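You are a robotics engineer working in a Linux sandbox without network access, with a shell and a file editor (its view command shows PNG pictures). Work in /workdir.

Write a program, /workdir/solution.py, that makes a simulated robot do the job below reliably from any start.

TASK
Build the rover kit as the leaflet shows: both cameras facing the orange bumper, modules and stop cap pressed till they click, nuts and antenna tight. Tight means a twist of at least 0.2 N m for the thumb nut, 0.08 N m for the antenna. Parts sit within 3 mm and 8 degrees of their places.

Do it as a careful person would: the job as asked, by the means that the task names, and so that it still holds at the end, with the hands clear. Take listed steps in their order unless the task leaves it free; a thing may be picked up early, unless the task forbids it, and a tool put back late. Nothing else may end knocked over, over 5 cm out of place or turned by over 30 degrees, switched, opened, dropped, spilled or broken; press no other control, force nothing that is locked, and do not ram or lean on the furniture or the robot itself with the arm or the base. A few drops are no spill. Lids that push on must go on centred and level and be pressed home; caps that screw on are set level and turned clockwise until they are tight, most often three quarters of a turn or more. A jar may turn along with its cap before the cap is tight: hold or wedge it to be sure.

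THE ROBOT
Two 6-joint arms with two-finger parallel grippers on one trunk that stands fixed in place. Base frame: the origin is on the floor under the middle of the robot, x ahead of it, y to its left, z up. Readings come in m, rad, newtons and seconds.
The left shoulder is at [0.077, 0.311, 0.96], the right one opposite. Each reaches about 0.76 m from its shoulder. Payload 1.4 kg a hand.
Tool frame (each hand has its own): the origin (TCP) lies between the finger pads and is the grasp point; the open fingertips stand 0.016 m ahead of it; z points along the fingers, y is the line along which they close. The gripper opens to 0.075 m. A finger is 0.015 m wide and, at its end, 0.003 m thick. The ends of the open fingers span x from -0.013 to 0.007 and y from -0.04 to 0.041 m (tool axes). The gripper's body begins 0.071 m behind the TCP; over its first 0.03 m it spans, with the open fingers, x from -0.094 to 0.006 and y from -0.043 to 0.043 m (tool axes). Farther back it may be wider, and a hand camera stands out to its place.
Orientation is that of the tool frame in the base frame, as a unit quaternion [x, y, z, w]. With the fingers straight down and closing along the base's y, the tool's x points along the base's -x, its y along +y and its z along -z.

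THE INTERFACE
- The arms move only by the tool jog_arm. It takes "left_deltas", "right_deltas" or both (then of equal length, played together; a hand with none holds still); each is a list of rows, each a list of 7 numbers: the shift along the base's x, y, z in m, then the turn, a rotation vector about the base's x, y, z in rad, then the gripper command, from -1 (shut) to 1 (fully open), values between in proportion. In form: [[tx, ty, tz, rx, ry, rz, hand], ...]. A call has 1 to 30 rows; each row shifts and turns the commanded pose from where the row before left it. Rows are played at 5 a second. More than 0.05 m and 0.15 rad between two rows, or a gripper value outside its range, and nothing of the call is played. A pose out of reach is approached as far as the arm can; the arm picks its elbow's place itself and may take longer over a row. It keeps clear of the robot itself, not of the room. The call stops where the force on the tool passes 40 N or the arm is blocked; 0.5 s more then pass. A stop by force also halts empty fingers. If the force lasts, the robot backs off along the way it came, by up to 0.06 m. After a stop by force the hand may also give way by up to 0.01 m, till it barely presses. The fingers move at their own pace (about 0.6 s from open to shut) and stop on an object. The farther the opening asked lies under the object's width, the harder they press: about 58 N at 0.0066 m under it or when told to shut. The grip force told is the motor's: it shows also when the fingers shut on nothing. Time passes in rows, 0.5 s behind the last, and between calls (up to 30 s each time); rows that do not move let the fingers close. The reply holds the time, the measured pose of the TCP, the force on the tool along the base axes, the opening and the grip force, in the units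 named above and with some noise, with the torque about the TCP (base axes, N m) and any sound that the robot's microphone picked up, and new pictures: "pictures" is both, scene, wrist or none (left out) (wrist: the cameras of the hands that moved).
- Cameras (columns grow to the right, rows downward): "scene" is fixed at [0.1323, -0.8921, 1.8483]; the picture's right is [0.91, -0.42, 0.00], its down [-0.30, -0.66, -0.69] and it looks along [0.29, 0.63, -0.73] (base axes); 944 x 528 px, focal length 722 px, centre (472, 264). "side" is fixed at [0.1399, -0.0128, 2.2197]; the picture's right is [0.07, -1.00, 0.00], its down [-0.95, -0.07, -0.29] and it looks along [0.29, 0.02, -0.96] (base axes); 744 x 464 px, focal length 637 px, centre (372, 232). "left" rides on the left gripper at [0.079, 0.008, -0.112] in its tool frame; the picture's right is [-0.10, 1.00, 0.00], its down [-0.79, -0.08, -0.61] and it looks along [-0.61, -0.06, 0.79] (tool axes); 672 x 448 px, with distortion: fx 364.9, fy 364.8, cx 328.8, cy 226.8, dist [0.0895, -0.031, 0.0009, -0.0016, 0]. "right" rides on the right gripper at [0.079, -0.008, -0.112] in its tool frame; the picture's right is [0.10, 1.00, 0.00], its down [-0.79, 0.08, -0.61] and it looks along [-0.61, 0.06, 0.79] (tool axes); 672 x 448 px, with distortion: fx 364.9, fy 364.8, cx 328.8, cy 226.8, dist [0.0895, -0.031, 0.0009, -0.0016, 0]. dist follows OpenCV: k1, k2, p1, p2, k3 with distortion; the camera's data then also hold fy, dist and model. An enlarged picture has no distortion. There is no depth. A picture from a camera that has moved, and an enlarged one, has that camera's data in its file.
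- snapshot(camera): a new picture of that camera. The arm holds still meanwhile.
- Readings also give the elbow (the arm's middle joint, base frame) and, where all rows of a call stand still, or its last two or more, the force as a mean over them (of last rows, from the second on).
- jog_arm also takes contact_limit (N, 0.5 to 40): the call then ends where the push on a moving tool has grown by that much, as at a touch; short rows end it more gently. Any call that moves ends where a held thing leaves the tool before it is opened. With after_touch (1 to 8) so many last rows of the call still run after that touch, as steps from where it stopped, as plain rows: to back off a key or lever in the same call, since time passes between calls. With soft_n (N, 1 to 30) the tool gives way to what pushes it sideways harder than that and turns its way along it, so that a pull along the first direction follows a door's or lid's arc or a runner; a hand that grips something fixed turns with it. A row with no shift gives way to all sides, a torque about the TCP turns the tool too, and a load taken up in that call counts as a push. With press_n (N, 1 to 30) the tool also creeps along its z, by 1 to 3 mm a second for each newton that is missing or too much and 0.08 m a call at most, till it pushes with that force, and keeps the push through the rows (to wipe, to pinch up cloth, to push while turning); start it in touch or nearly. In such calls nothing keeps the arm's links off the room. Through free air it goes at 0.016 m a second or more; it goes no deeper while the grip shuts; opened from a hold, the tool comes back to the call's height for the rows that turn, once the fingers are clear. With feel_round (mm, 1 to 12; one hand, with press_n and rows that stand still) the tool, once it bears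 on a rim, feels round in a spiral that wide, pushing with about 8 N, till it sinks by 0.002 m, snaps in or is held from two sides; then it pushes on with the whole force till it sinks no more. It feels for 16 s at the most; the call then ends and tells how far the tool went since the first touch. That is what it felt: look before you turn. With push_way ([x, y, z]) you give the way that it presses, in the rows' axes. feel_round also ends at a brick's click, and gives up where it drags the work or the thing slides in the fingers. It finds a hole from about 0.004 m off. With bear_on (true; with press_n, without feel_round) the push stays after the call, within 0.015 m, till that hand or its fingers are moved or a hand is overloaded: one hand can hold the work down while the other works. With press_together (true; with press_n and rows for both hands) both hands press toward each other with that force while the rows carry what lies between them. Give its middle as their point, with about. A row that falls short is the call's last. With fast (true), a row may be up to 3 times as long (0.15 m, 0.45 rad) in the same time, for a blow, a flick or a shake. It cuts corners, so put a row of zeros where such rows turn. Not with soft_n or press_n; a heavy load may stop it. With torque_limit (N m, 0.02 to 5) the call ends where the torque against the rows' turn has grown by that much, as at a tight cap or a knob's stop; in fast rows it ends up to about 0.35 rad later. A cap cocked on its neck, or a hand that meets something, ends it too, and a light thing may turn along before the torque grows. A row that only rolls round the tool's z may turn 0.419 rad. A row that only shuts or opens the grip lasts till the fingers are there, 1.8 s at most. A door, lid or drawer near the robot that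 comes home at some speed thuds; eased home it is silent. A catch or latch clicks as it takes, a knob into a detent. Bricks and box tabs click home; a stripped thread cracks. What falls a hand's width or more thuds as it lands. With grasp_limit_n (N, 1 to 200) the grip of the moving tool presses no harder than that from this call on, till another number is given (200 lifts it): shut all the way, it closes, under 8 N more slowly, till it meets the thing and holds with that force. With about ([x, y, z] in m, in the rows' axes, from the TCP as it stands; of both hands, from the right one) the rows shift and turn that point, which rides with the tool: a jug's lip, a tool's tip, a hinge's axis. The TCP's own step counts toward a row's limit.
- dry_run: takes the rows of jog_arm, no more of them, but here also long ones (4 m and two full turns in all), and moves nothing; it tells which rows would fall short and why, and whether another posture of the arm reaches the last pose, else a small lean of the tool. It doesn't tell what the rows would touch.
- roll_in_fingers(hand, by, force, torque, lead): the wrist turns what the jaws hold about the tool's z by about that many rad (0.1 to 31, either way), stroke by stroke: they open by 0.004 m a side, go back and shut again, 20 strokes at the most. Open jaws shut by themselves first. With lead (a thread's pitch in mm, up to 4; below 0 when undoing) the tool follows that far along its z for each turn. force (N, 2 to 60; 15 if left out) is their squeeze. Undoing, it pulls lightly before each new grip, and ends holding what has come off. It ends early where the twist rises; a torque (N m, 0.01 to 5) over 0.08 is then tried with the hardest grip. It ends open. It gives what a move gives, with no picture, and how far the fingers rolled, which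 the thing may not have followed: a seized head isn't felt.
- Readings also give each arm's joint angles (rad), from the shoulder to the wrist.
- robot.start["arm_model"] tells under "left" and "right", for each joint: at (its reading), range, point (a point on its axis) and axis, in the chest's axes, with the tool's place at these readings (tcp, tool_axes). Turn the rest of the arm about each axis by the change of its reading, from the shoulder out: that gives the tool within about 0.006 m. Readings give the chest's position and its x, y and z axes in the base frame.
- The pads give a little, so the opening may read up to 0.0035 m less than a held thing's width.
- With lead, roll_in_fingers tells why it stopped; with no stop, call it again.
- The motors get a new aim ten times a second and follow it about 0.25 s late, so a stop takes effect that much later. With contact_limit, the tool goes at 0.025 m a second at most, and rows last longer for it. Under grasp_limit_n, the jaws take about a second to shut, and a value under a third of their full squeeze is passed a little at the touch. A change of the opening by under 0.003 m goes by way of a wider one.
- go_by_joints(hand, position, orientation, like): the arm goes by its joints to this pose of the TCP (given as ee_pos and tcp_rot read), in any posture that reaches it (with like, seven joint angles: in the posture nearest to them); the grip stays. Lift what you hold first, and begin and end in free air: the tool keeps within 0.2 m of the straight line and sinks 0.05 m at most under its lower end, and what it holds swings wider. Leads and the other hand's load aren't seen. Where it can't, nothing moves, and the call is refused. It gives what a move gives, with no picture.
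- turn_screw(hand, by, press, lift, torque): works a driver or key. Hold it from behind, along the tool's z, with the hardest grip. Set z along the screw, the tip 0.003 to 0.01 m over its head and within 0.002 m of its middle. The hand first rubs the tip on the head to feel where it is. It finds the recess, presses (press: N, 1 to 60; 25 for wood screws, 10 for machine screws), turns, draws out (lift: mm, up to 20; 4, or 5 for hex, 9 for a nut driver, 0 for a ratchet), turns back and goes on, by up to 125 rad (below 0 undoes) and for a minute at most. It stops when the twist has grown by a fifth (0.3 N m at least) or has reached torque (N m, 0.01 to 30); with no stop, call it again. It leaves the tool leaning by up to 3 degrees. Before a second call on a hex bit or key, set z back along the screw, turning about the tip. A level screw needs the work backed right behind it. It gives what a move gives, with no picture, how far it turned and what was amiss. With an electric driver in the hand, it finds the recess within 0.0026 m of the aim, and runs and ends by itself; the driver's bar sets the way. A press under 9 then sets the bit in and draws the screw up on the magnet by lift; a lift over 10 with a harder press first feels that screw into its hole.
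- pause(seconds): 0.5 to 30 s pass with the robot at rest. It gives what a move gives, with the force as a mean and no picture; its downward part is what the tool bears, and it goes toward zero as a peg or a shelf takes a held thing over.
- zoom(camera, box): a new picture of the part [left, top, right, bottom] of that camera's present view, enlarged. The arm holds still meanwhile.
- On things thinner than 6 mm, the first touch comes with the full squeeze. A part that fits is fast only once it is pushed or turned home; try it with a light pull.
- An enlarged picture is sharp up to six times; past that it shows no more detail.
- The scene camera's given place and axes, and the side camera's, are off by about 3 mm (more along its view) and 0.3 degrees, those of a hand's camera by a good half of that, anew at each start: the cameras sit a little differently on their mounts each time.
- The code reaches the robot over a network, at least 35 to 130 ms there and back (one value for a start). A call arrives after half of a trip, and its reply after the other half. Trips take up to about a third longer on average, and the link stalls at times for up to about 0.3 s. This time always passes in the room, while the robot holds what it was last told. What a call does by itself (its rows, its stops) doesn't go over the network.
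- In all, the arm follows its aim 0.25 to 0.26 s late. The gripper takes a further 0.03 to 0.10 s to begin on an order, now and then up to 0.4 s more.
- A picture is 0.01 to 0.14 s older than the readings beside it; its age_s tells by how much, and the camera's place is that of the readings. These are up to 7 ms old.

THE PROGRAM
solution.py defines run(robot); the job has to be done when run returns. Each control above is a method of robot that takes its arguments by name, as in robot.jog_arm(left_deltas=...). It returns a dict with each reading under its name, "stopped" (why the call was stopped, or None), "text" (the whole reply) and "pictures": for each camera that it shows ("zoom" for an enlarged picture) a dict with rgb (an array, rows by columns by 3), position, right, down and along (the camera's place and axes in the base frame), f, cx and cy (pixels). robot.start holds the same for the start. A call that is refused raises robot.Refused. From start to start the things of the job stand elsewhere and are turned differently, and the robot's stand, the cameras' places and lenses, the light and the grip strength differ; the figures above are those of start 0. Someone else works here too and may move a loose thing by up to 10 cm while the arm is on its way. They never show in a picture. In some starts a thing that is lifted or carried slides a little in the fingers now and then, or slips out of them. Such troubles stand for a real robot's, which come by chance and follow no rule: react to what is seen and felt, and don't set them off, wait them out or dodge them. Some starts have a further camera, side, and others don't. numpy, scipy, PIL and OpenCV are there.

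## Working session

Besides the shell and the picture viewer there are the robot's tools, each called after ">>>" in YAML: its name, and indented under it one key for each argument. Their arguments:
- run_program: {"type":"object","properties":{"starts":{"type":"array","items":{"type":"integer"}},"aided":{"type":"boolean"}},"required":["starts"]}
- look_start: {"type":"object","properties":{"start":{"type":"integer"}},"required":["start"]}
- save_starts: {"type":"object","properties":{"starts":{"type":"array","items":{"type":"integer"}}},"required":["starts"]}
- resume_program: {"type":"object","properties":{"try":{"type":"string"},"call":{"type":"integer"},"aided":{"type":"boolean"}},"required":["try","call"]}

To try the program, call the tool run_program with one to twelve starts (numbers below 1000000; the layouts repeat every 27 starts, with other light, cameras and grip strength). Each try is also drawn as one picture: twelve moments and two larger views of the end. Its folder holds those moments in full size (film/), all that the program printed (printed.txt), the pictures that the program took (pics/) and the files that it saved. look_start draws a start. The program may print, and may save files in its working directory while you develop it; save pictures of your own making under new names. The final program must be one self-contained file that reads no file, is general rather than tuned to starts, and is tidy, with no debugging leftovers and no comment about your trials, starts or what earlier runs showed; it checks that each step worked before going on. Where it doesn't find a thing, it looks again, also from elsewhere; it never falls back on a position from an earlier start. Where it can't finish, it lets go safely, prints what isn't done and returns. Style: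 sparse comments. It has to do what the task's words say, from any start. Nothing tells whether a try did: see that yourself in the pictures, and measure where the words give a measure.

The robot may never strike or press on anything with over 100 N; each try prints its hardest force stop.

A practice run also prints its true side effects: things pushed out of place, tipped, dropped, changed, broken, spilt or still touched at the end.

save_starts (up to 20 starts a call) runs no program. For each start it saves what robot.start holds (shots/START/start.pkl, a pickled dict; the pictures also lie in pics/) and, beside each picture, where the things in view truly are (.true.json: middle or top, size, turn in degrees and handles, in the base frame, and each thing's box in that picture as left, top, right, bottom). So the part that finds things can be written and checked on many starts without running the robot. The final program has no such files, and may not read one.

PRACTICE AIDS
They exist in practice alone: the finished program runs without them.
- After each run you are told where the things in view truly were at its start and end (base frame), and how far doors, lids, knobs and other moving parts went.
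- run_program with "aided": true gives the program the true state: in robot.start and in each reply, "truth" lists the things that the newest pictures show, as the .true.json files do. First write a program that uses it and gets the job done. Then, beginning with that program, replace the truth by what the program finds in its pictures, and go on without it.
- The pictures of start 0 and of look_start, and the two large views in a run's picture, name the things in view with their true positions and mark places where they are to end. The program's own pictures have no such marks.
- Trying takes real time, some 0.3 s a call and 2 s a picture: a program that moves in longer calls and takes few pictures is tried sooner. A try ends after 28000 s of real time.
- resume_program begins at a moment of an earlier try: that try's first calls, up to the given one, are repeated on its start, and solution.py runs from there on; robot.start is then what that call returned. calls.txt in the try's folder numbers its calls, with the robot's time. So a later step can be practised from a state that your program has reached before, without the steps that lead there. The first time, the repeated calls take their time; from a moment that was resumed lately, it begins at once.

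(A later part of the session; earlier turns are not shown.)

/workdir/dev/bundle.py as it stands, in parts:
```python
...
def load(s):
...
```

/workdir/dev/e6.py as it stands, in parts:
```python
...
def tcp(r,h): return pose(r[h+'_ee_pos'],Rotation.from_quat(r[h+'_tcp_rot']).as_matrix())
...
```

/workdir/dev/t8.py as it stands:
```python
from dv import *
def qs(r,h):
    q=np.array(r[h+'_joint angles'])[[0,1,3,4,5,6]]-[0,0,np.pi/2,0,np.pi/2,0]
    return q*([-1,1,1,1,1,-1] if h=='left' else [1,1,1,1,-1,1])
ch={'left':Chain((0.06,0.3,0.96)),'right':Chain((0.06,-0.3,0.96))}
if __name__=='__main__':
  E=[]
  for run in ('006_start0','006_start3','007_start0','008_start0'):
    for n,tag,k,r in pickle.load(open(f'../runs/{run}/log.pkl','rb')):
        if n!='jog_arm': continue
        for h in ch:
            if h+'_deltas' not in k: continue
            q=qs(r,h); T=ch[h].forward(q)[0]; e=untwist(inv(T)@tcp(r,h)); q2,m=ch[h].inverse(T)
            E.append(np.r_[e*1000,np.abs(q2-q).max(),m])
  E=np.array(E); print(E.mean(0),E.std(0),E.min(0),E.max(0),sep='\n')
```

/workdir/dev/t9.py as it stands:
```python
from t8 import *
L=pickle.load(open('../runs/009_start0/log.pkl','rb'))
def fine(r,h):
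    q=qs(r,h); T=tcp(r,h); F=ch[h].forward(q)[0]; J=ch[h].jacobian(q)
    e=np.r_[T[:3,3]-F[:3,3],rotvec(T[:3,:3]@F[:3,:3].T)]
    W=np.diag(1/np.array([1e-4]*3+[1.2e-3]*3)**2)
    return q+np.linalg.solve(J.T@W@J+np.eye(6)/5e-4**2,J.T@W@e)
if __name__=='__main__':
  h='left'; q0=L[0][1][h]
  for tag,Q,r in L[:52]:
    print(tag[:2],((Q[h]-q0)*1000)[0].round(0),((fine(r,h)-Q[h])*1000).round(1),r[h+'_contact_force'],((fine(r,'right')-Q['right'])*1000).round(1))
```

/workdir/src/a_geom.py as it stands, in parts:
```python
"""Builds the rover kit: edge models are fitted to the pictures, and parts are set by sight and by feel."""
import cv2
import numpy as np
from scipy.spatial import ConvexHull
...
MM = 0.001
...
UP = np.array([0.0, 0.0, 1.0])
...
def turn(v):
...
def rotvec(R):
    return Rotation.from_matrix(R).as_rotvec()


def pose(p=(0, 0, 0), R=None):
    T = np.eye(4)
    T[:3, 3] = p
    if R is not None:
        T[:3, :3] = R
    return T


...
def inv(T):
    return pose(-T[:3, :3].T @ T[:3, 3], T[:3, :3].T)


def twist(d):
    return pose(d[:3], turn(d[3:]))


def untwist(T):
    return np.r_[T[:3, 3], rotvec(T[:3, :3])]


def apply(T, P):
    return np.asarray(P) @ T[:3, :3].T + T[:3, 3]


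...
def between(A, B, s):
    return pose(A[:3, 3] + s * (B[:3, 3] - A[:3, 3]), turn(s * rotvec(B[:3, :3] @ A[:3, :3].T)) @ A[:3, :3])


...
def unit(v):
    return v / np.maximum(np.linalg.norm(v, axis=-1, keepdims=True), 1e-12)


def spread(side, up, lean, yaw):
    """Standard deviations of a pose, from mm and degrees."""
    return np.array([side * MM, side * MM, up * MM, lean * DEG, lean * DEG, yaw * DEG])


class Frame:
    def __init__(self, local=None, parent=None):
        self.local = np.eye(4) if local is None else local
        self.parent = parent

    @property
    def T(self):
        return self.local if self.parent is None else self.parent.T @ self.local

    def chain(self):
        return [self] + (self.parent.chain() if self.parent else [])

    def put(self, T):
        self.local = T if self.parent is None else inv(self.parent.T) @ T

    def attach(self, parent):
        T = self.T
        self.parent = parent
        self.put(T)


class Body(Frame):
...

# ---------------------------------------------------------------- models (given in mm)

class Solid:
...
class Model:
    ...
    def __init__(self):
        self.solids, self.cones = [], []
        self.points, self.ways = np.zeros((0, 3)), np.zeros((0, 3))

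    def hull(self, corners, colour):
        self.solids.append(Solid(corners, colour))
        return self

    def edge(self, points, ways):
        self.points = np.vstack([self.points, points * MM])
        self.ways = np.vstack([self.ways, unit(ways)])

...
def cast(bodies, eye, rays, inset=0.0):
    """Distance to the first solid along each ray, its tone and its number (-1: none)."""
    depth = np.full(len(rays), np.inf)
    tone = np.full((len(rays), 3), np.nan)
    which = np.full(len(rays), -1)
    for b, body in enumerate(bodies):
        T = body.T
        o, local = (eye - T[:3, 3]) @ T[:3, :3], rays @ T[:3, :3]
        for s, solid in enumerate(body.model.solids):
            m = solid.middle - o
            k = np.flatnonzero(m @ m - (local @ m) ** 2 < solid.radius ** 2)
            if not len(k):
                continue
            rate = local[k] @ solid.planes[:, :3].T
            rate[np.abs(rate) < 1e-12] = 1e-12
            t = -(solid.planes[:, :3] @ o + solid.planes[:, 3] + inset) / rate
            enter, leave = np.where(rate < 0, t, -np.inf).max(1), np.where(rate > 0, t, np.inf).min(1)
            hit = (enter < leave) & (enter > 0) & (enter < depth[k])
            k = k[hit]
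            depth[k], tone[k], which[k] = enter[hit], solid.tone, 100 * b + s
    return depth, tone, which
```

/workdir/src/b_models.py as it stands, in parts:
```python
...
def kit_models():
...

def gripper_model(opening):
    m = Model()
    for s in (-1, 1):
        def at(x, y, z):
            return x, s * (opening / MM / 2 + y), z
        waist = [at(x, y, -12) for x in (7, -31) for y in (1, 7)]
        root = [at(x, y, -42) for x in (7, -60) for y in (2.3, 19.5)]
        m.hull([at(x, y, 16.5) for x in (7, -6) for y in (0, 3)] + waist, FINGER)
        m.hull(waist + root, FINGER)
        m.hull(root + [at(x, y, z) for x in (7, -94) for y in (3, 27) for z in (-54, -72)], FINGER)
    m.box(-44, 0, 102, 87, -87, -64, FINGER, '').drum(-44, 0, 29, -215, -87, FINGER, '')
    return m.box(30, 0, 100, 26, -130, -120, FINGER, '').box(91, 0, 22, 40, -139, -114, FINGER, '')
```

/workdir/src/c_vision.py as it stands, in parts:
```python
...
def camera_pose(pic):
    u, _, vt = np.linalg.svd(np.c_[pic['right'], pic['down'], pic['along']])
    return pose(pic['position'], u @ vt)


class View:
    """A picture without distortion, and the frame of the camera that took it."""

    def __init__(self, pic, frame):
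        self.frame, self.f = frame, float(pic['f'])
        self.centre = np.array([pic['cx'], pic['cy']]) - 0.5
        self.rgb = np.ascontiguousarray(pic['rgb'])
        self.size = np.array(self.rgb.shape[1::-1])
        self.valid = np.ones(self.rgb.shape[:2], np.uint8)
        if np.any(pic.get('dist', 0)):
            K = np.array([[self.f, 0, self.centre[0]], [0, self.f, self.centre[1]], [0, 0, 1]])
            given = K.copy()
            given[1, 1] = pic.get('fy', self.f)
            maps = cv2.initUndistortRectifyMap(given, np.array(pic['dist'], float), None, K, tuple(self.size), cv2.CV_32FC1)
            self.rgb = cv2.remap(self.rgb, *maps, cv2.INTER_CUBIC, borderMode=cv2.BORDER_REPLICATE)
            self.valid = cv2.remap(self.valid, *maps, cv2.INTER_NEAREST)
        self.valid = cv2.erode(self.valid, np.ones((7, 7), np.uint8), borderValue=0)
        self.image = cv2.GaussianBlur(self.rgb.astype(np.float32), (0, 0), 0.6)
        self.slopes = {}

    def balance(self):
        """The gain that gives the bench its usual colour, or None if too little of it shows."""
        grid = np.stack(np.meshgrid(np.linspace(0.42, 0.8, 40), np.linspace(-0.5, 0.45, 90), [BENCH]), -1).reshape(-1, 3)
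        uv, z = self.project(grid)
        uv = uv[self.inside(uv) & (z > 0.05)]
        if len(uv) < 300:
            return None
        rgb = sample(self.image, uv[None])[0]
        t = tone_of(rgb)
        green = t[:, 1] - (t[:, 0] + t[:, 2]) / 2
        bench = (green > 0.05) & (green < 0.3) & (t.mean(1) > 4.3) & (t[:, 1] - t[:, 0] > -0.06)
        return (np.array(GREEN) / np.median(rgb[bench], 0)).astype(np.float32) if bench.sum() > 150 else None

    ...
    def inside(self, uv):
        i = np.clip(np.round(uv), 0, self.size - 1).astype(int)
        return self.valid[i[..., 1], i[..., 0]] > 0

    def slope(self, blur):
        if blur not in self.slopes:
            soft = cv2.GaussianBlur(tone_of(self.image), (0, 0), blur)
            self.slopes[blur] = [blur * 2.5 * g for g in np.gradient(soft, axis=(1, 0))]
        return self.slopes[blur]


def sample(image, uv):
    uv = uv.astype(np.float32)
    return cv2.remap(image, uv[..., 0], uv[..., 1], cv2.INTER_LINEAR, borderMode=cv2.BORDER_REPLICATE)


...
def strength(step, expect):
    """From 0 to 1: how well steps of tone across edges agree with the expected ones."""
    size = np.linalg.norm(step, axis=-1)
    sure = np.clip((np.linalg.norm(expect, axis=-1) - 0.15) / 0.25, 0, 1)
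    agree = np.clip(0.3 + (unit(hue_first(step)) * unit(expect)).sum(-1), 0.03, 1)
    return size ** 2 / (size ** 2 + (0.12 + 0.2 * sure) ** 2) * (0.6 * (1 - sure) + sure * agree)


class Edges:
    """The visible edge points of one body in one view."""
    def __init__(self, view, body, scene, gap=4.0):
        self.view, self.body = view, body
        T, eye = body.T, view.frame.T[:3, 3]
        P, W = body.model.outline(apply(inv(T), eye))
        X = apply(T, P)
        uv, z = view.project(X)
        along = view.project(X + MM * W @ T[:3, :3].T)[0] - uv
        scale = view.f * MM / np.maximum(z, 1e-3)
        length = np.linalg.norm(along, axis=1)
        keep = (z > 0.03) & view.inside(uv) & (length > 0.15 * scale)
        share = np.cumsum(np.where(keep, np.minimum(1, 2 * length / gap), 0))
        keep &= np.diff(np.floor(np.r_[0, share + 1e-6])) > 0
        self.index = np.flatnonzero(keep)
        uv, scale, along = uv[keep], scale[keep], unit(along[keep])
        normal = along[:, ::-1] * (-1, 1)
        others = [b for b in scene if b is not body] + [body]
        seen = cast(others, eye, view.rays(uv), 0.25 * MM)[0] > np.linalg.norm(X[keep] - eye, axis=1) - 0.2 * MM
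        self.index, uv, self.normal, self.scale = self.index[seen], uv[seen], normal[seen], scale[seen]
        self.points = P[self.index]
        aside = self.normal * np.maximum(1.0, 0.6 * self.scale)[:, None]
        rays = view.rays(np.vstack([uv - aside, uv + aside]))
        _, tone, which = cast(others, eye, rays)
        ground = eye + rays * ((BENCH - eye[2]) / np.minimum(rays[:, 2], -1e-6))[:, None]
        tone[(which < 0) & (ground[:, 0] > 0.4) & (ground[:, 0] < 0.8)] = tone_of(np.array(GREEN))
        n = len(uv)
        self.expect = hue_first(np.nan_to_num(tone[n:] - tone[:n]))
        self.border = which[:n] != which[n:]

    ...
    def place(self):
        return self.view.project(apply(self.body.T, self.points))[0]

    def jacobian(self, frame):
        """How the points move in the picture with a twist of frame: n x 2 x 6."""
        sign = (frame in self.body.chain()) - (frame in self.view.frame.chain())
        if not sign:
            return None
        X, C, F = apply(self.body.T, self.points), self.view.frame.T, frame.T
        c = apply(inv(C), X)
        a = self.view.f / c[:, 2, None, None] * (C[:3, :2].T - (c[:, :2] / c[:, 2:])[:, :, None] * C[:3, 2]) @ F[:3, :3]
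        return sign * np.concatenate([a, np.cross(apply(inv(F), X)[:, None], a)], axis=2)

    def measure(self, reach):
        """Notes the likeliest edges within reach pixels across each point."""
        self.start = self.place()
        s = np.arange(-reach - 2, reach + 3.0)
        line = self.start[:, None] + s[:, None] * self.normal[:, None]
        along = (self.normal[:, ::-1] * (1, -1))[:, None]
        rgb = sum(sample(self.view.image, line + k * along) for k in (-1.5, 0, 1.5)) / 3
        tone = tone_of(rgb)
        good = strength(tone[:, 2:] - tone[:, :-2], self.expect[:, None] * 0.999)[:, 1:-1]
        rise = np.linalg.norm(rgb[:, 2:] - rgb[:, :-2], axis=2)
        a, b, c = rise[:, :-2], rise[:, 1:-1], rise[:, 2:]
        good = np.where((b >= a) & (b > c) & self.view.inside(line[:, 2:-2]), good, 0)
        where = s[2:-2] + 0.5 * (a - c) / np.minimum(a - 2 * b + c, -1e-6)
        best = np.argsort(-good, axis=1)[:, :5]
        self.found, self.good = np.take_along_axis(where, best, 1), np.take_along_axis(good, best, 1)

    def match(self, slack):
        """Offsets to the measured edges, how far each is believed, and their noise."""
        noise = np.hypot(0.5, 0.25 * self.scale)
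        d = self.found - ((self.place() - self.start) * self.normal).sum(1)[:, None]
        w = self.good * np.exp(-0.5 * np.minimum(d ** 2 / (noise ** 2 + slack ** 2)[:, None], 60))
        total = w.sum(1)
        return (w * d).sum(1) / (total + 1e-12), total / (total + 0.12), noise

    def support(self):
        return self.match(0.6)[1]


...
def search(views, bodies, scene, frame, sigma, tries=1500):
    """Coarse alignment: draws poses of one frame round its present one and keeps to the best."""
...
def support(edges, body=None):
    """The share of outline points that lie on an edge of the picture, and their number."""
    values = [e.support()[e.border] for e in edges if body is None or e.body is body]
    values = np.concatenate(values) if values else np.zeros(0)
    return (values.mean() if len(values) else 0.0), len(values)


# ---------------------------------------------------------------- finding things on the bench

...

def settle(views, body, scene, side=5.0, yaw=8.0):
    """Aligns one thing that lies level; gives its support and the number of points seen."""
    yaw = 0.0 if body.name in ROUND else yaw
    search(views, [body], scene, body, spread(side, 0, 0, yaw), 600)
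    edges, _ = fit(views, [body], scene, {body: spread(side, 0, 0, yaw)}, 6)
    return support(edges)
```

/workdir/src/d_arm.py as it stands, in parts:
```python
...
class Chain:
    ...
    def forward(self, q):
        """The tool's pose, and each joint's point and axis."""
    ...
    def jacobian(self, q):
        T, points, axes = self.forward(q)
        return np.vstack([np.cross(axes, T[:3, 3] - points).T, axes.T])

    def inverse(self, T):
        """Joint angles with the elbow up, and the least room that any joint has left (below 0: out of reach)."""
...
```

```bash
cd /workdir/dev; cat > t11.py <<'E'
from t9 import *
B,cams,V,H=pickle.load(open('/tmp/views0.pkl','rb')); del V,H
M=kit_models()
for b in B: b.model=M[b.name]
pickle.dump([(b.name,b.T) for b in B],open('/tmp/world0.pkl','wb'))
st=L[-1][2]
for h in ch:
    mount=inv(tcp(st,h))@camera_pose(st['pictures'][h]); gain=View(st['pictures'][h],Frame(camera_pose(st['pictures'][h]))).balance()
    err=np.eye(4); first=True; qp=None
    for i,(tag,Q,r) in enumerate(L[:-1]):
        if h not in r.get('pictures',{}): continue
        p=r['pictures'][h]; read=camera_pose(p)@inv(mount); tool=Frame(read@err); v=View(p,Frame(mount,tool))
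        if gain is not None: v.image*=gain
        G=B+[Body('g',gripper_model(0.075),None,tool)]
        if first: search([v],B,G,tool,spread(4,4,3,3),2500); first=False
        E,C=fit([v],B,G,{tool:spread(3,3,1,1)},8)
        err=inv(read)@tool.local
        J=ch[h].jacobian(fine(r,h)); e=np.r_[tool.local[:3,3]-read[:3,3],rotvec(tool.local[:3,:3]@read[:3,:3].T)]
        print(h,tag,round((Q[h]-L[0][1][h])[0]*1000),(e*1000).round(1),(np.linalg.solve(J,e)*1000).round(0),'%.2f'%support(E)[0],p['age_s'],(np.sqrt(np.diag(C[tool]))[:3]*1000).round(2))
E
python3 t11.py
```

```text
left stair 6 [ -3.4  -0.5  -2.8 -25.3  21.8   6.6] [  6.  -0.   5.   9. -23. -20.] 0.70 0.044 [0.19 0.13 0.16]
left stair 15 [ -3.6  -0.7  -2.9 -26.6  21.1   5.5] [  6.  -1.   7.   7. -25. -19.] 0.69 0.049 [0.19 0.14 0.16]
left stair 24 [ -3.1   0.7  -2.8 -30.1  19.5  10.3] [ 10.  -3.   9.   4. -27. -22.] 0.69 0.02 [0.18 0.14 0.15]
left stair 33 [ -3.5   0.7  -2.1 -31.6  18.3  10.3] [ 10.  -6.  12.   4. -28. -22.] 0.69 0.046 [0.18 0.15 0.15]
left stair 42 [ -3.5  -0.7  -3.2 -28.8  19.1   6.7] [  7.  -2.  10.   4. -26. -20.] 0.68 0.018 [0.17 0.15 0.16]
left stair 36 [ -2.9   1.3  -2.9 -27.3  19.1   9.6] [ 11.  -1.   8.   6. -25. -18.] 0.69 0.048 [0.18 0.15 0.15]
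left stair 27 [ -2.8   2.   -3.5 -26.6  20.3  11.8] [ 12.  -1.   8.   5. -24. -19.] 0.68 0.03 [0.17 0.14 0.15]
left stair 18 [ -3.1   1.9  -3.5 -26.2  20.4  11.4] [ 11.  -2.  11.   4. -24. -19.] 0.69 0.029 [0.17 0.14 0.15]
left stair 9 [ -3.2   1.9  -3.6 -24.9  21.2  11.2] [ 11.  -2.  10.   5. -23. -19.] 0.71 0.044 [0.18 0.14 0.15]
left stair 0 [ -2.9   2.2  -3.2 -24.9  22.1  10.7] [ 12.  -1.   7.   8. -24. -18.] 0.71 0.025 [0.18 0.13 0.15]
left stair -9 [ -2.8   2.3  -3.  -23.9  23.1  10.8] [ 12.  -0.   6.   9. -23. -18.] 0.70 0.02 [0.18 0.12 0.15]
left stair -18 [ -2.7   2.5  -3.4 -24.1  23.9  10.8] [ 12.   0.   6.   9. -24. -19.] 0.70 0.022 [0.19 0.13 0.16]
left stair -12 [ -3.6  -0.3  -2.6 -25.   23.    5.8] [  7.  -1.   5.  10. -24. -19.] 0.70 0.022 [0.19 0.13 0.16]
left stair -3 [ -3.5  -0.2  -2.7 -25.4  22.7   6.2] [  7.  -1.   5.  10. -24. -19.] 0.70 0.047 [0.19 0.13 0.17]
left stair 6 [ -3.3  -0.2  -3.  -26.2  21.6   6. ] [  8.  -0.   6.   8. -25. -19.] 0.69 0.043 [0.19 0.13 0.17]
left stair 15 [ -3.5  -0.6  -2.9 -26.2  20.3   6.6] [  6.  -2.   8.   6. -23. -20.] 0.69 0.025 [0.19 0.14 0.16]
left stair 24 [ -3.7  -0.6  -3.2 -26.9  19.3   6.6] [  6.  -3.  11.   4. -24. -20.] 0.70 0.04 [0.18 0.14 0.15]
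left rand 25 [ -3.5  -0.3  -2.9 -26.4  19.5   7.9] [  7.  -2.   9.   5. -23. -20.] 0.71 0.032 [0.18 0.14 0.15]
left rand 30 [ -2.9   1.8  -3.8 -28.1  21.1   9.7] [ 12.  -0.   9.   5. -27. -19.] 0.69 0.04 [0.18 0.14 0.15]
left rand 25 [ -3.   -0.5  -3.9 -24.4  22.6   3.2] [  7.   3.   3.  10. -24. -18.] 0.69 0.034 [0.21 0.15 0.22]
left rand 70 [ -2.6   2.2  -4.1 -26.4  18.8  14.1] [ 12.   2.   7.   5. -23. -20.] 0.69 0.041 [0.16 0.15 0.16]
left rand 91 [  1.    1.7  -6.6 -38.2  19.4  -8.8] [ 20.  14.  -3.   0. -50.  -5.] 0.52 0.045 [0.23 0.23 0.27]
left rand 61 [ -2.4   0.9  -3.  -29.2  18.6   7.7] [ 11.   0.   5.   7. -27. -19.] 0.69 0.033 [0.22 0.16 0.21]
left rand 90 [ -2.9   1.   -2.5 -29.2  18.9  11. ] [ 11.  -1.   6.   8. -25. -20.] 0.70 0.018 [0.2  0.16 0.17]
left rand -6 [ -2.9   1.9  -2.7 -27.5  20.4  12.2] [ 12.  -2.   8.   7. -26. -19.] 0.71 0.04 [0.15 0.13 0.13]
left rand 11 [ -3.2  -0.   -2.5 -25.1  21.3   9.7] [  7.   1.   4.   9. -23. -19.] 0.71 0.028 [0.14 0.12 0.13]
left rand 36 [ -2.9   2.2  -3.2 -26.3  21.3  14. ] [ 12.   1.   6.   8. -25. -19.] 0.70 0.04 [0.12 0.12 0.12]
left rand -18 [ -3.1   1.5  -3.3 -26.2  21.9  13.8] [ 11.  -1.   8.   7. -24. -21.] 0.70 0.025 [0.16 0.13 0.14]
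left rand 31 [ -3.    1.7  -2.9 -26.9  19.6  12.7] [ 11.  -2.   8.   6. -24. -20.] 0.70 0.023 [0.16 0.14 0.14]
right stair 6 [ -0.1  -1.6  -0.4  36.   34.6 -77.8] [-16.  18. -29.  35.  12.  74.] 0.73 0.021 [0.08 0.11 0.1 ]
right stair 15 [ -0.   -2.1  -0.2  33.9  34.4 -78.5] [-17.  17. -29.  36.  11.  73.] 0.73 0.026 [0.08 0.1  0.1 ]
right stair 24 [ -0.2  -1.9  -0.3  31.8  35.9 -79.1] [-16.  18. -29.  36.   9.  74.] 0.73 0.031 [0.08 0.1  0.1 ]
right stair 33 [  0.   -2.2  -0.1  31.3  36.2 -79.9] [-17.  17. -29.  36.  10.  74.] 0.73 0.024 [0.08 0.1  0.1 ]
right stair 42 [  0.1  -2.5   0.   29.7  36.4 -80.8] [-17.  17. -29.  36.  10.  74.] 0.73 0.029 [0.08 0.09 0.1 ]
right stair 36 [ -0.3  -0.5  -0.3  30.3  37.3 -76.2] [-13.  18. -30.  36.  11.  74.] 0.73 0.026 [0.08 0.09 0.1 ]
right stair 27 [ -0.8  -0.2  -0.3  31.6  36.9 -75.3] [-12.  17. -28.  35.  11.  74.] 0.73 0.041 [0.08 0.09 0.1 ]
right stair 18 [ -0.5  -0.1  -0.4  33.5  36.8 -74.4] [-13.  18. -30.  37.  13.  74.] 0.73 0.04 [0.08 0.1  0.1 ]
right stair 9 [ -0.7   0.3  -0.6  33.8  35.7 -75. ] [-11.  18. -29.  35.  11.  76.] 0.74 0.021 [0.08 0.1  0.1 ]
right stair 0 [ -0.6   0.2  -0.8  37.3  35.5 -73.4] [-13.  18. -29.  35.  14.  74.] 0.73 0.036 [0.08 0.1  0.1 ]
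right stair -9 [ -0.7   0.9  -1.   36.9  34.7 -73.6] [-10.  19. -30.  35.  12.  76.] 0.73 0.031 [0.08 0.11 0.1 ]
right stair -18 [ -0.8   0.6  -1.   39.8  33.6 -72. ] [-12.  18. -28.  35.  14.  75.] 0.73 0.033 [0.08 0.11 0.11]
right stair -12 [ -0.2  -1.7  -0.8  38.4  32.9 -76.1] [-17.  18. -28.  34.  14.  73.] 0.72 0.033 [0.08 0.12 0.11]
right stair -3 [ -0.3  -2.2  -0.2  37.2  32.2 -77.2] [-17.  16. -27.  35.  13.  73.] 0.73 0.025 [0.08 0.11 0.11]
right stair 6 [ -0.1  -1.9  -0.5  35.8  33.2 -78. ] [-17.  17. -28.  35.  12.  74.] 0.73 0.021 [0.08 0.11 0.11]
right stair 15 [  0.1  -1.9  -0.4  34.   34.  -78.3] [-16.  18. -29.  35.  11.  74.] 0.73 0.036 [0.08 0.1  0.1 ]
right stair 24 [  0.1  -2.2   0.1  32.6  35.4 -78.6] [-17.  17. -30.  37.  11.  73.] 0.73 0.018 [0.08 0.1  0.1 ]
right rand 31 [ -0.1  -2.2   0.1  35.2  36.8 -79.1] [-18.  17. -30.  37.  14.  74.] 0.73 0.043 [0.08 0.1  0.1 ]
right rand 52 [ -0.2  -2.1   0.2  31.5  35.6 -78.9] [-18.  15. -27.  36.  13.  72.] 0.73 0.017 [0.06 0.08 0.09]
right rand 14 [ -0.9   0.2  -0.7  34.3  35.4 -73.9] [-11.  17. -27.  35.  11.  75.] 0.73 0.045 [0.07 0.1  0.1 ]
right rand 4 [ -0.1  -1.7  -0.3  34.6  30.8 -80. ] [-17.  17. -29.  36.  13.  74.] 0.73 0.019 [0.07 0.1  0.1 ]
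right rand -8 [ -0.5   0.3   0.3  33.1  30.4 -76.1] [-10.  16. -32.  39.   9.  76.] 0.72 0.023 [0.07 0.1  0.1 ]
right rand 14 [ -0.1  -1.   -0.7  38.9  32.8 -76.2] [-15.  19. -31.  37.  13.  76.] 0.73 0.044 [0.08 0.11 0.1 ]
right rand 57 [ -0.4  -1.3  -0.8  32.8  36.9 -76.2] [-14.  17. -28.  35.  10.  75.] 0.73 0.029 [0.07 0.1  0.1 ]
right rand 2 [ -0.5  -0.7  -0.1  32.1  40.6 -75.8] [-13.  18. -29.  37.  10.  75.] 0.73 0.018 [0.07 0.09 0.1 ]
right rand -9 [ -0.2  -1.4  -0.2  30.6  32.8 -80.3] [-16.  17. -28.  34.  12.  73.] 0.74 0.039 [0.06 0.08 0.09]
right rand 10 [ -0.3  -1.9  -0.4  32.7  32.1 -79.5] [-16.  17. -28.  35.  11.  74.] 0.73 0.018 [0.08 0.1  0.1 ]
right rand 48 [  0.   -2.   -0.6  36.5  34.8 -76.6] [-16.  17. -29.  36.  11.  74.] 0.74 0.036 [0.07 0.1  0.09]
right rand 15 [ -0.   -1.9  -0.6  37.2  35.8 -75.9] [-16.  18. -30.  36.  11.  74.] 0.73 0.034 [0.08 0.11 0.1 ]
```

```bash
cd /workdir/dev; cat > t12.py <<'E'
from t8 import *
import os
if not os.path.exists('/tmp/obs.pkl'):
    obs={}
    for s in (0,3,7):
        B,cams,V,H=pickle.load(open(f'/tmp/views{s}.pkl','rb'))
        pickle.dump([(b.name,b.T) for b in B],open(f'/tmp/world{s}.pkl','wb'))
        for x in H: obs.setdefault((s,x['h']),[]).append((x['read'],x['tool'].local))
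        del B,V,H
    pickle.dump(obs,open('/tmp/obs.pkl','wb'))
obs=pickle.load(open('/tmp/obs.pkl','rb'))
def feats(c,q,play):
    T,P,A=c.forward(q); J=c.jacobian(q); R=T[:3,:3]
    tool=np.zeros((6,6)); tool[:3,:3]=R; tool[3:,3:]=R
    # gravity torque of a simple mass model
    ms=[(1.0,(P[1]+P[2])/2,2),(1.0,(P[2]+P[3])/2,3),(0.45,P[3],3),(0.45,P[4],4),(0.8,apply(T,(-0.035,0,-0.1)),6)]
    tau=np.array([sum(m*9.81*np.cross(p-P[j],-UP)@A[j] for m,p,n in ms if j<n) for j in range(6)])
    link=np.zeros((6,3)); link[:3,0]=unit(P[2]-P[1]); link[:3,1]=unit(P[3]-P[2]); link[:3,2]=unit(P[4]-P[3])
    world=np.eye(6); world[:3,3:]=np.cross(np.eye(3),T[:3,3]-c.root).T
    return dict(joint=J,tool=tool,sag=J*tau,link=link,world=world,play=J[:,:1]*play)
SIG=dict(joint=np.array([.02,.02,.03,.04,.04,.08]),tool=np.array([.002]*3+[.004]*3),sag=np.array([0,.002,.002,.01,.01,.01]),link=np.full(3,.002),world=np.array([.002]*3+[.004]*3),play=np.array([.003]))
for keys in (['joint','play'],['joint','play','tool'],['joint','play','tool','sag'],['joint','play','tool','sag','world','link']):
  print(keys)
  for (s,h),o in obs.items():
    X=[];Y=[];prev=None;play=0
    for read,true in o:
        q=ch[h].inverse(read)[0]
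        if prev is not None: play=np.clip(play-(q[0]-prev)/0.0025,-1,1)
        prev=q[0]
        f=feats(ch[h],q,play); X.append(np.hstack([f[k]*SIG[k] for k in keys])); Y.append(np.r_[true[:3,3]-read[:3,3],rotvec(true[:3,:3]@read[:3,:3].T)])
    w=np.tile(1/np.array([.0007]*3+[.003]*3),len(o)); X=np.vstack(X); Y=np.concatenate(Y)
    th=np.linalg.solve((X*w[:,None]).T@(X*w[:,None])+np.eye(X.shape[1]),(X*w[:,None]).T@(Y*w))
    r=(Y-X@th).reshape(-1,6)
    print(s,h,(r.std(0)*1000).round(1),' '.join('%.1f'%x for x in th*np.concatenate([SIG[k] for k in keys])*1000))
E
python3 t12.py
```

```text
['joint', 'play']
0 left [0.9 1.  0.7 3.9 2.9 1.9] 10.4 2.9 -1.7 10.9 -25.5 -21.9 1.5
0 right [0.9 1.2 0.6 3.1 2.9 2.2] -13.0 17.2 -27.5 32.3 9.8 75.7 3.0
3 left [1.3 1.  0.8 3.8 2.8 1.4] 10.9 15.8 -17.5 23.9 -5.6 -105.3 2.9
3 right [1.  1.4 2.3 6.5 2.3 1.7] 9.5 -30.2 44.5 -43.4 -26.3 58.9 1.5
7 left [0.8 1.5 0.7 3.1 2.7 1.9] -6.3 2.1 -0.2 2.9 4.0 74.9 1.8
7 right [1.4 0.6 0.8 2.2 2.4 1.4] -16.3 1.7 -9.9 19.4 11.7 85.7 1.9
['joint', 'play', 'tool']
0 left [0.8 0.8 0.7 4.  3.  1.9] 12.5 8.0 -5.8 9.6 -27.5 -20.0 1.5 0.8 -1.0 -1.4 -1.5 0.4 0.1
0 right [0.8 1.  0.6 2.8 2.3 2.1] -9.8 16.7 -22.1 28.6 6.0 78.3 2.9 -1.4 -1.0 -0.9 -3.3 -0.4 0.4
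3 left [1.1 1.  0.8 3.7 2.5 1.3] 7.6 18.0 -18.3 23.6 -5.0 -108.0 2.9 0.2 1.6 -0.8 -0.4 -1.5 -0.5
3 right [0.5 1.1 1.5 6.4 2.4 1.7] 7.5 -14.4 29.0 -39.4 -24.1 56.8 1.9 2.1 0.8 -3.3 2.1 -6.8 -0.0
7 left [0.7 1.  0.5 2.9 2.7 1.9] -3.0 6.8 -3.1 -0.7 1.7 77.7 2.0 1.1 -1.6 -1.5 -1.5 2.1 0.5
7 right [0.4 0.5 0.3 2.1 1.7 1.4] -10.5 8.7 -12.4 15.3 9.5 90.8 2.0 0.9 -2.7 -2.5 -1.0 -1.4 0.7
['joint', 'play', 'tool', 'sag']
0 left [0.6 0.8 0.6 4.1 1.7 1.8] 12.7 4.5 -14.2 8.0 -27.2 -19.9 1.6 0.6 -1.1 -0.7 -1.0 0.4 0.1 0.0 0.1 1.8 6.0 6.7 0.2
0 right [0.7 1.1 0.5 2.9 1.6 2. ] -9.9 16.0 -25.7 28.0 6.3 78.3 2.9 -1.4 -1.0 -0.4 -3.1 -0.6 0.4 0.0 -0.1 0.7 4.3 5.6 -0.0
3 left [1.  0.9 0.8 3.9 1.6 1.2] 7.9 19.9 -23.9 26.3 -4.7 -107.8 2.8 0.5 1.4 0.4 -0.0 -2.3 -0.5 0.0 -0.3 0.3 7.8 6.4 -0.0
3 right [0.6 1.1 1.2 6.  2.3 1.6] 7.6 -42.3 42.6 -42.8 -24.1 56.9 1.8 1.7 0.8 -2.4 2.1 -4.5 0.0 0.0 2.1 -1.3 2.1 2.5 0.2
7 left [0.7 1.  0.5 2.8 1.7 1.9] -2.8 -0.4 1.5 -0.2 1.5 77.9 2.0 1.1 -1.7 -0.7 -1.5 2.2 0.5 0.0 0.6 -0.9 4.3 5.5 0.2
7 right [0.4 0.5 0.3 1.9 1.2 1.3] -10.6 1.9 -11.2 15.7 9.6 90.7 2.0 0.9 -2.7 -1.7 -0.9 -1.3 0.7 0.0 0.5 -0.3 4.9 7.7 0.2
['joint', 'play', 'tool', 'sag', 'world', 'link']
0 left [0.3 0.5 0.3 1.8 1.3 1.5] 9.0 0.9 4.0 5.7 -29.9 -24.3 1.3 0.9 -1.6 -1.5 -1.2 1.6 0.2 0.0 0.6 0.4 4.8 11.2 0.3 2.9 2.1 -1.1 2.5 -11.2 0.4 -0.3 0.0 0.4
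0 right [0.2 0.4 0.3 1.4 1.3 1.3] -4.3 5.7 -7.8 21.9 8.9 84.4 1.9 -0.2 0.4 -0.1 -1.1 0.4 0.1 0.0 0.4 0.7 4.2 8.7 0.3 4.3 -3.3 0.3 -1.0 -7.9 -0.2 0.2 0.5 0.1
3 left [0.5 0.4 0.5 1.9 1.4 1. ] 2.4 11.0 2.3 16.1 -8.1 -114.5 2.1 0.9 0.6 -0.1 -0.3 -0.8 -0.4 0.0 0.3 -0.4 5.0 7.8 0.2 4.3 3.1 -0.3 3.5 -10.1 0.1 0.1 -0.2 -0.3
3 right [0.2 0.4 0.3 2.8 1.1 1.3] 4.9 3.0 16.7 -42.3 -19.5 56.4 2.2 0.8 0.7 -1.3 0.4 -2.0 0.0 0.0 0.7 -0.2 4.3 6.9 0.1 -5.0 -0.8 1.0 -1.4 -16.6 0.2 0.9 -1.1 0.3
7 left [0.2 0.3 0.3 1.4 1.1 1.8] 0.8 -0.6 9.8 -3.7 1.0 80.5 1.9 2.1 -1.2 -0.7 1.5 1.6 0.4 0.0 0.4 -0.5 6.4 8.6 0.3 3.0 -2.9 0.6 1.9 -6.2 0.0 -0.2 -0.5 0.3
7 right [0.3 0.3 0.3 1.5 1.2 1.2] -8.3 0.6 -5.2 13.0 10.5 93.1 1.7 1.0 -2.4 -1.7 -0.7 -0.5 0.7 0.0 0.5 -0.2 3.2 8.7 0.3 1.8 -0.8 -0.4 -0.5 -3.3 -0.3 -0.4 -0.2 -0.8
```

```bash
cd /workdir; cp -r src /tmp/src_v1; python3 - <<'E'
s=open('src/a_geom.py').read()
a=s.index('class Frame:'); b=s.index('# ---------------------------------------------------------------- models')
s=s[:a]+'''def adjoint(T):
    A = np.zeros((6, 6))
    A[:3, :3] = A[3:, 3:] = T[:3, :3]
    A[:3, 3:] = np.cross(T[:3, 3], T[:3, :3].T).T
    return A


class Frame:
    def __init__(self, local=None, parent=None):
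        self.local = np.eye(4) if local is None else local
        self.parent = parent
        self.gain = np.eye(6)

    @property
    def T(self):
        return self.local if self.parent is None else self.parent.T @ self.local

    def chain(self):
        return [self] + (self.parent.chain() if self.parent else [])

    def put(self, T):
        self.local = T if self.parent is None else inv(self.parent.T) @ T

    def nudge(self, d):
        self.local = self.local @ twist(d)


class Body(Frame):
    def __init__(self, name, model, local=None, parent=None):
        super().__init__(local, parent)
        self.name, self.model = name, model


class Belief:
    """One joint Gaussian over the errors of all frames: cameras, arms and parts."""

    def __init__(self):
        self.frames, self.P = [], np.zeros((0, 0))

    def at(self, frame):
        if frame not in self.frames:
            self.frames.append(frame)
            self.P = np.pad(self.P, (0, 6))
        i = 6 * self.frames.index(frame)
        return slice(i, i + 6)

    def loosen(self, frame, sigma, keep=1.0, axes=None):
        s = self.at(frame)
        self.P[s] *= keep
        self.P[:, s] *= keep
        A = np.diag(sigma) if axes is None else adjoint(inv(frame.T) @ axes) * sigma
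        self.P[s, s] += A @ A.T

    def relative(self, frame, other):
        """Maps the errors of all frames to that of one frame as seen from another."""
        A, back = np.zeros((6, len(self.P))), inv(frame.T)
        for sign, end in ((1, frame), (-1, other)):
            for f in end.chain() if end else []:
                if f in self.frames:
                    A[:, self.at(f)] += sign * adjoint(back @ f.T) @ f.gain
        return A

    def doubt(self, frame, other):
        A = self.relative(frame, other)
        return np.sqrt(np.maximum(np.diag(A @ self.P @ A.T), 0))

    def attach(self, frame, parent):
        s, A, T = self.at(frame), self.relative(frame, parent), frame.T
        self.P[s] = A @ self.P
        self.P[:, s] = self.P @ A.T
        frame.parent = parent
        frame.put(T)

    def nudge(self, step):
        for frame, d in zip(self.frames, step.reshape(-1, 6)):
            frame.nudge(d)

    def know(self, frame, local, sigma):
        """Takes in that the frame has this place on its parent, within sigma along its own axes."""
        s = self.at(frame)
        K = self.P[:, s] @ np.linalg.inv(self.P[s, s] + np.diag(sigma ** 2))
        self.nudge(K @ untwist(inv(frame.local) @ local))
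        self.P = self.P - K @ self.P[s]
        self.P = (self.P + self.P.T) / 2

    def save(self):
        return self.P.copy(), [(f, dict(vars(f))) for f in self.frames]

    def restore(self, saved):
        self.P, self.frames = saved[0].copy(), [f for f, _ in saved[1]]
        for f, state in saved[1]:
            vars(f).update(state)


'''+s[b:]
s=s.replace('''        self.points, self.ways = np.zeros((0, 3)), np.zeros((0, 3))

    def hull(self, corners, colour):
        self.solids.append(Solid(corners, colour))
''','''        self.points, self.ways = np.zeros((0, 3)), np.zeros((0, 3))
        self.skin = None

    def hull(self, corners, colour):
        self.solids.append(Solid(corners, colour))
        self.corners = np.vstack([s.corners for s in self.solids])
        self.middle = (self.corners.min(0) + self.corners.max(0)) / 2
        self.radius = np.linalg.norm(self.corners - self.middle, axis=1).max()
''')
s=s.replace('''        for s, solid in enumerate(body.model.solids):
            m = solid.middle - o
''','''        m = body.model.middle - o
        if not np.any(m @ m - (local @ m) ** 2 < body.model.radius ** 2):
            continue
        for s, solid in enumerate(body.model.solids):
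            m = solid.middle - o
''')
open('src/a_geom.py','w').write(s)

s=open('src/c_vision.py').read()
a=s.index('class View:'); b=s.index('    def balance')
s=s[:a]+'''class View:
    """An enlarged picture (these have no distortion), and the frame of the camera that took it."""

    def __init__(self, pic, frame, gain=1.0):
        self.frame, self.f, self.rgb = frame, float(pic['f']), pic['rgb']
        self.centre = np.array([pic['cx'], pic['cy']]) - 0.5
        self.size = np.array(self.rgb.shape[1::-1])
        self.image = cv2.GaussianBlur(np.float32(self.rgb * np.float32(gain)), (0, 0), 0.6)
        self.slopes = {}

'''+s[b:]
s=s.replace('''        i = np.clip(np.round(uv), 0, self.size - 1).astype(int)
        return self.valid[i[..., 1], i[..., 0]] > 0
''','''        return ((uv > 3) & (uv < self.size - 4)).all(-1)
''')
s=s.replace('''        self.index = np.flatnonzero(keep)
        uv, scale''','''        self.points = P[keep]
        if not keep.any():
            return
        uv, scale''')
s=s.replace('''        self.index, uv, self.normal, self.scale = self.index[seen], uv[seen], normal[seen], scale[seen]
        self.points = P[self.index]
''','''        self.points, uv, self.normal, self.scale = self.points[seen], uv[seen], normal[seen], scale[seen]
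''')
a=s.index('    def jacobian(self, frame)'); b=s.index('    def measure')
s=s[:a]+'''    def jacobian(self):
        """How the points move in the picture with a twist of the body: n x 2 x 6."""
        T = inv(self.view.frame.T) @ self.body.T
        c = apply(T, self.points)
        a = self.view.f / c[:, 2, None, None] * (T[:2, :3] - (c[:, :2] / c[:, 2:])[:, :, None] * T[2, :3])
        return np.concatenate([a, np.cross(self.points[:, None], a)], axis=2)

'''+s[b:]
a=s.index('    def support(self)'); b=s.index('# ---------------------------------------------------------------- finding')
s=s[:a]+'''    def evidence(self, slack):
        """Information on the body's pose, capped for the errors that all of its edges share."""
        d, weight, noise = self.match(slack)
        J = (self.jacobian() * self.normal[:, :, None]).sum(1)
        w = 0.3 * weight / (noise ** 2 + 0.3 * slack ** 2)
        H, g = J.T @ (w[:, None] * J), J.T @ (w * d)
        middle = self.points.mean(0)
        sight = apply(inv(self.body.T), self.view.frame.T[:3, 3]) - middle
        size = np.ptp(self.points, axis=0).max() + 5 * MM
        bias = 0.06 * MM + 0.1 * MM / self.scale.mean()
        A = adjoint(pose(middle)) * np.r_[[bias] * 3, [2 * bias / size] * 3]
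        depth = np.r_[sight, 0, 0, 0] * 2 * bias / size
        cap = np.linalg.inv(np.eye(6) + H @ (A @ A.T + np.outer(depth, depth)))
        return cap @ H, cap @ g

    def support(self):
        return self.match(0.6)[1]


def search(belief, edges, tries=1200):
    """Coarse alignment: draws errors in the directions that show most, and keeps to the best."""
    stride = max(1, sum(map(len, edges)) // 250)
    moves = [e.jacobian()[::stride] @ belief.relative(e.body, e.view.frame) for e in edges]
    total = sum(map(len, moves))
    J = np.concatenate(moves).reshape(2 * total, -1) / np.sqrt(total)
    size, ways = np.linalg.eigh(J @ belief.P @ J.T)
    main = np.flatnonzero(size > 1.2 ** 2)[-7:]
    if size[-1] < 2.5 ** 2:
        return np.zeros(len(belief.P))
    basis = belief.P @ J.T @ ways[:, main] / np.sqrt(size[main])
    moves = [m @ basis for m in moves]
    rng = np.random.default_rng(0)
    draws, width = 1.3 * rng.normal(size=(min(tries, 200 * len(main)), len(main))), 1.0
    draws[0] = 0
    for _ in range(5):
        score = -0.002 * (draws ** 2).sum(1)
        for e, m in zip(edges, moves):
            normal = e.normal[::stride]
            reach = width * np.sqrt((m ** 2).sum((1, 2)).mean())
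            blur = min((1.5, 2.5, 4.0, 6.0), key=lambda b: abs(b - reach / 5))
            uv = e.place()[::stride] + (draws @ m.reshape(-1, len(main)).T).reshape(len(draws), -1, 2)
            gx, gy = (sample(g, uv) for g in e.view.slope(blur))
            across = gx * normal[:, :1] + gy * normal[:, 1:]
            skew = np.abs(gx * normal[:, 1:] - gy * normal[:, :1]).sum(-1) / (np.abs(across).sum(-1) + 1e-3)
            score += (strength(across, e.expect[::stride]) / (1 + 4 * skew ** 2) * e.view.inside(uv)).sum(1) / total
        best = draws[np.argsort(-score)[:12]]
        width *= 0.5
        n = 50 * len(main)
        draws = best[rng.integers(0, 12, n)] + rng.normal(size=(n, len(main))) * width * 0.6
        draws[:12] = best
    return basis @ best[0]


def fit(belief, views, bodies, scene, tries=1200):
    """Updates the belief so that the bodies' edges lie on those in the views; returns the edges."""
    def gather():
        return [e for e in (Edges(v, b, scene) for v in views for b in bodies) if len(e) > 5]

    edges = gather()
    if not edges:
        return []
    P, x = belief.P, search(belief, edges, tries)
    belief.nudge(x)
    for span in (8, 4):
        edges = gather() if x.any() else edges
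        for e in edges:
            e.measure(span)
        maps = [belief.relative(e.body, e.view.frame) for e in edges]
        for slack in np.geomspace(span / 2.5, 0.4, 5):
            H, g = np.zeros_like(P), np.zeros(len(P))
            for e, A in zip(edges, maps):
                h, b = e.evidence(slack)
                H += A.T @ h @ A
                g += A.T @ b
            s = np.flatnonzero(np.diag(H))
            K = P[:, s] @ np.linalg.inv(np.eye(len(s)) + H[np.ix_(s, s)] @ P[np.ix_(s, s)])
            step = K @ (g + H @ x)[s] - x
            belief.nudge(step)
            x = x + step
    P = P - K @ H[s] @ P
    belief.P = (P + P.T) / 2
    return edges


def support(edges, body=None):
    """The share of outline points that lie on an edge of the picture, and their number."""
    values = [e.support()[e.border] for e in edges if body is None or e.body is body]
    values = np.concatenate(values) if values else np.zeros(0)
    return (values.mean() if len(values) else 0.0), len(values)


'''+s[b:]
s=s[:s.index('def settle(')]
open('src/c_vision.py','w').write(s)
E
cat > src/d_arm.py <<'E'
# ---------------------------------------------------------------- the arms

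# With all joints at zero the upper arm stands upright and the fingers point ahead.
JOINT_POINTS = np.array([[0, 0, 0], [0.02, 0, 0], [0.02, 0, 0.264], [0.265, 0, 0.324], [0.3389, 0, 0.324], [0.3389, 0, 0.324]])
JOINT_AXES = np.array([[0, 0, 1], [0, 1, 0], [0, 1, 0], [0, 1, 0], [0, 0, 1], [1, 0, 0]], float)
AHEAD = np.array([[0, 0, 1], [0, 1, 0], [-1, 0, 0]], float)
WRIST = np.array([-0.044, 0, -0.1664])
LOWEST = np.array([-1.6, -1.535, -1.25, -1.535, -1.535, -2.059])
HIGHEST = np.array([1.6, 2.059, 1.483, 1.535, 1.535, 2.059])
STIFFNESS = np.array([80, 80, 80, 10, 10, 10.0])
FRICTION = np.array([2.2, 7.5, 4.5, 3.5, 4.0, 2.5]) * 1e-3
FLEX = np.array([0, 1.0, 0.5, 4.5, 8.5, 0]) * 1e-3
PLAY = 2.1e-3
OPEN = 0.075


def aim(heading, tilt, roll=0.0):
    """Tool orientation: fingers tilted from straight down toward a heading, then rolled."""
    return turn((0, 0, heading)) @ turn((0, np.pi / 2 - tilt, 0)) @ AHEAD @ turn((0, 0, roll))


def forward(q):
    """The tool's pose, and each joint's point and axis, from the arm's root."""
    R, t, points, axes = np.eye(3), np.zeros(3), [], []
    for p, a, angle in zip(JOINT_POINTS, JOINT_AXES, q):
        points.append(R @ p + t)
        axes.append(R @ a)
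        R = R @ turn(a * angle)
        t = points[-1] - R @ p
    return pose(points[-1] - R @ AHEAD @ WRIST, R @ AHEAD), np.array(points), np.array(axes)


def jacobian(q):
    T, points, axes = forward(q)
    return np.vstack([np.cross(axes, T[:3, 3] - points).T, axes.T])


def inverse(T):
    """Joint angles with the elbow up, and the least room that any joint has left (below 0: out of reach)."""
    w = apply(T, WRIST)
    heading = np.arctan2(w[1], w[0])
    R = turn((0, 0, -heading)) @ T[:3, :3] @ AHEAD.T
    pitch, side = np.arctan2(-R[2, 0], R[0, 0]), np.arcsin(np.clip(R[1, 0], -1, 1))
    pitch += 2 * np.pi * (pitch < -np.pi / 2)
    r, z = np.hypot(w[0], w[1]) - 0.02 - 0.0739 * np.cos(pitch), w[2] + 0.0739 * np.sin(pitch)
    upper, fore = 0.264, np.hypot(0.245, 0.06)
    c = (r * r + z * z - upper ** 2 - fore ** 2) / (2 * upper * fore)
    bend = np.arccos(np.clip(c, -1, 1))
    shoulder = np.arctan2(r, z) - np.arctan2(fore * np.sin(bend), upper + fore * np.cos(bend))
    elbow = bend - np.arctan2(0.245, 0.06)
    q = np.array([heading, shoulder, elbow, pitch - shoulder - elbow, side, np.arctan2(-R[1, 2], R[1, 1])])
    return q, min((q - LOWEST).min(), (HIGHEST - q).min()) - 5 * max(c - 1, 0)


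def sag(q):
    T, points, axes = forward(q)
    return FLEX * (np.cross(apply(T, (-0.035, 0, -0.1)) - points, -7.85 * UP) * axes).sum(1)


def gap(A, B):
    """The shift and the rotation vector, in base axes, that lead from one pose to another."""
    return np.r_[B[:3, 3] - A[:3, 3], rotvec(B[:3, :3] @ A[:3, :3].T)]


def steps(A, B, step, angle=0.12):
    d = gap(A, B)
    n = int(max(1, np.ceil(np.linalg.norm(d[:3]) / step), np.ceil(np.linalg.norm(d[3:]) / angle)))
    return [between(A, B, (i + 1) / n) for i in range(n)]


class Flange(Frame):
    """The tool's place by the joints; its errors are the joints' offsets."""

    def __init__(self, root):
        super().__init__(parent=root)
        self.offsets = np.zeros(6)

    def bend(self, angles):
        self.angles = angles
        self.local = forward(angles + self.offsets)[0]
        self.gain = adjoint(pose(R=self.local[:3, :3].T)) @ jacobian(angles + self.offsets)

    def nudge(self, d):
        self.offsets = self.offsets + d
        self.bend(self.angles)


class Hand:
    def __init__(self, side, start, belief):
        self.side, self.belief, self.sign = side, belief, 1 if side == 'left' else -1
        self.origin = pose(np.array(start['chest position']) + (0.06, 0.3 * self.sign, 0))
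        self.root = Frame(self.origin.copy())
        self.flange = Flange(self.root)
        self.tool = Body('gripper', None, parent=self.flange)
        self.q, self.play, self.held = None, 0.0, None
        self.note(start)
        self.mount = inv(self.origin @ forward(self.q)[0]) @ camera_pose(start['pictures'][side])
        self.camera = Frame(self.mount.copy(), self.tool)
        self.order, self.droop, self.grip = self.q.copy(), np.zeros(6), OPEN
        belief.loosen(self.root, np.array([4, 4, 1.5, 4, 10, 3]) * 1e-3)
        belief.loosen(self.flange, np.array([8, 8, 12, 25, 20, 80]) * 1e-3)
        belief.loosen(self.camera, spread(1.5, 1.5, 0.18, 0.18))
        belief.loosen(self.tool, spread(0.4, 0.4, 0.12, 0.12))

    @property
    def T(self):
        return self.tool.T

    def note(self, reply):
        """Takes in the readings; the pose refines the coarser joint angles."""
        def read(name):
            return np.array(reply[f'{self.side}_{name}'])

        q = read('joint angles')[[0, 1, 3, 4, 5, 6]] - (0, 0, np.pi / 2, 0, np.pi / 2, 0)
        q *= (-self.sign, 1, 1, 1, self.sign, -self.sign)
        weight = np.array([5, 5, 5, 0.4, 0.4, 0.4])
        J = weight[:, None] * jacobian(q)
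        d = gap(self.origin @ forward(q)[0], pose(read('ee_pos'), Rotation.from_quat(read('tcp_rot')).as_matrix()))
        self.moved(q + np.linalg.solve(J.T @ J + np.eye(6), J.T @ (weight * d)))
        self.width = float(read('grip_width'))
        self.tool.model = gripper_model(round(self.width, 3))

    def moved(self, q):
        if self.q is not None:
            self.play = np.clip(self.play - (q - self.q)[0], -PLAY, PLAY)
            way = np.abs(q - self.q).max()
            if way > 0.003:
                keep = np.exp(-way / 0.6)
                self.tool.local = twist(keep * untwist(self.tool.local))
                self.belief.loosen(self.tool, np.sqrt(1 - keep ** 2) * spread(0.5, 0.5, 0.12, 0.12), keep)
                self.belief.loosen(self.tool, np.r_[np.zeros(5), 0.3 * PLAY], axes=self.origin)
        self.q = q
        self.flange.bend(q + sag(q) + (self.play, 0, 0, 0, 0, 0))

    def joints(self, T):
        """The joint angles that truly put the tool there, and the room left to their limits."""
        q = inverse(inv(self.root.T) @ T @ inv(self.tool.local))
        angles = q[0] - self.flange.offsets
        return angles - sag(angles), q[1] - np.abs(self.flange.offsets[1:5]).max()

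    def orders(self, path, push=None):
        """Joint orders along a path, ahead of it by friction, by play and by what a push (force, torque) bends."""
        last, play = self.q + (self.play, 0, 0, 0, 0, 0), self.play
        lead = np.clip((self.order + self.droop - self.q) / FRICTION, -1, 1)
        orders = []
        for i, T in enumerate(path):
            q = self.joints(T)[0]
            lead = np.clip(lead + (q - last) / 0.001, -1, 1)
            play = np.clip(play - (q - last)[0] * PLAY / 0.001, -PLAY, PLAY)
            load = 0 if push is None else jacobian(q).T @ np.broadcast_to(push, (len(path), 6))[i] * (1 / STIFFNESS + FLEX)
            orders.append(q - self.droop + lead * FRICTION - (play, 0, 0, 0, 0, 0) + load)
            last = q
        self.lead = lead
        return orders

    def rows(self, orders):
        rows = []
        for order in orders:
            d = gap(forward(self.order)[0], forward(order)[0])
            n = int(max(1, np.ceil(np.linalg.norm(d[:3]) / 0.0495), np.ceil(np.linalg.norm(d[3:]) / 0.148)))
            rows += [[*map(float, d / n), float(np.clip(2 * self.grip / OPEN - 1, -1, 1))]] * n
            self.order = order
        return rows

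    def learn(self, before):
        """After a move through free air: how far the joints come to rest off their orders."""
        moved = np.clip(np.abs(self.q - before) / 0.01, 0, 1)
        self.droop = self.droop + 0.6 * moved * (self.q - self.order + self.lead * FRICTION - self.droop)


E
python3 - <<'E'
s=open('/workdir/src/b_models.py').read()
s=s.replace('def gripper_model','@lru_cache(None)\ndef gripper_model')
open('/workdir/src/b_models.py','w').write(s)
s=open('/workdir/src/a_geom.py').read()
s=s.replace('import cv2\n','from functools import lru_cache\n\nimport cv2\n')
open('/workdir/src/a_geom.py','w').write(s)
E
```

```text
(no output)
```

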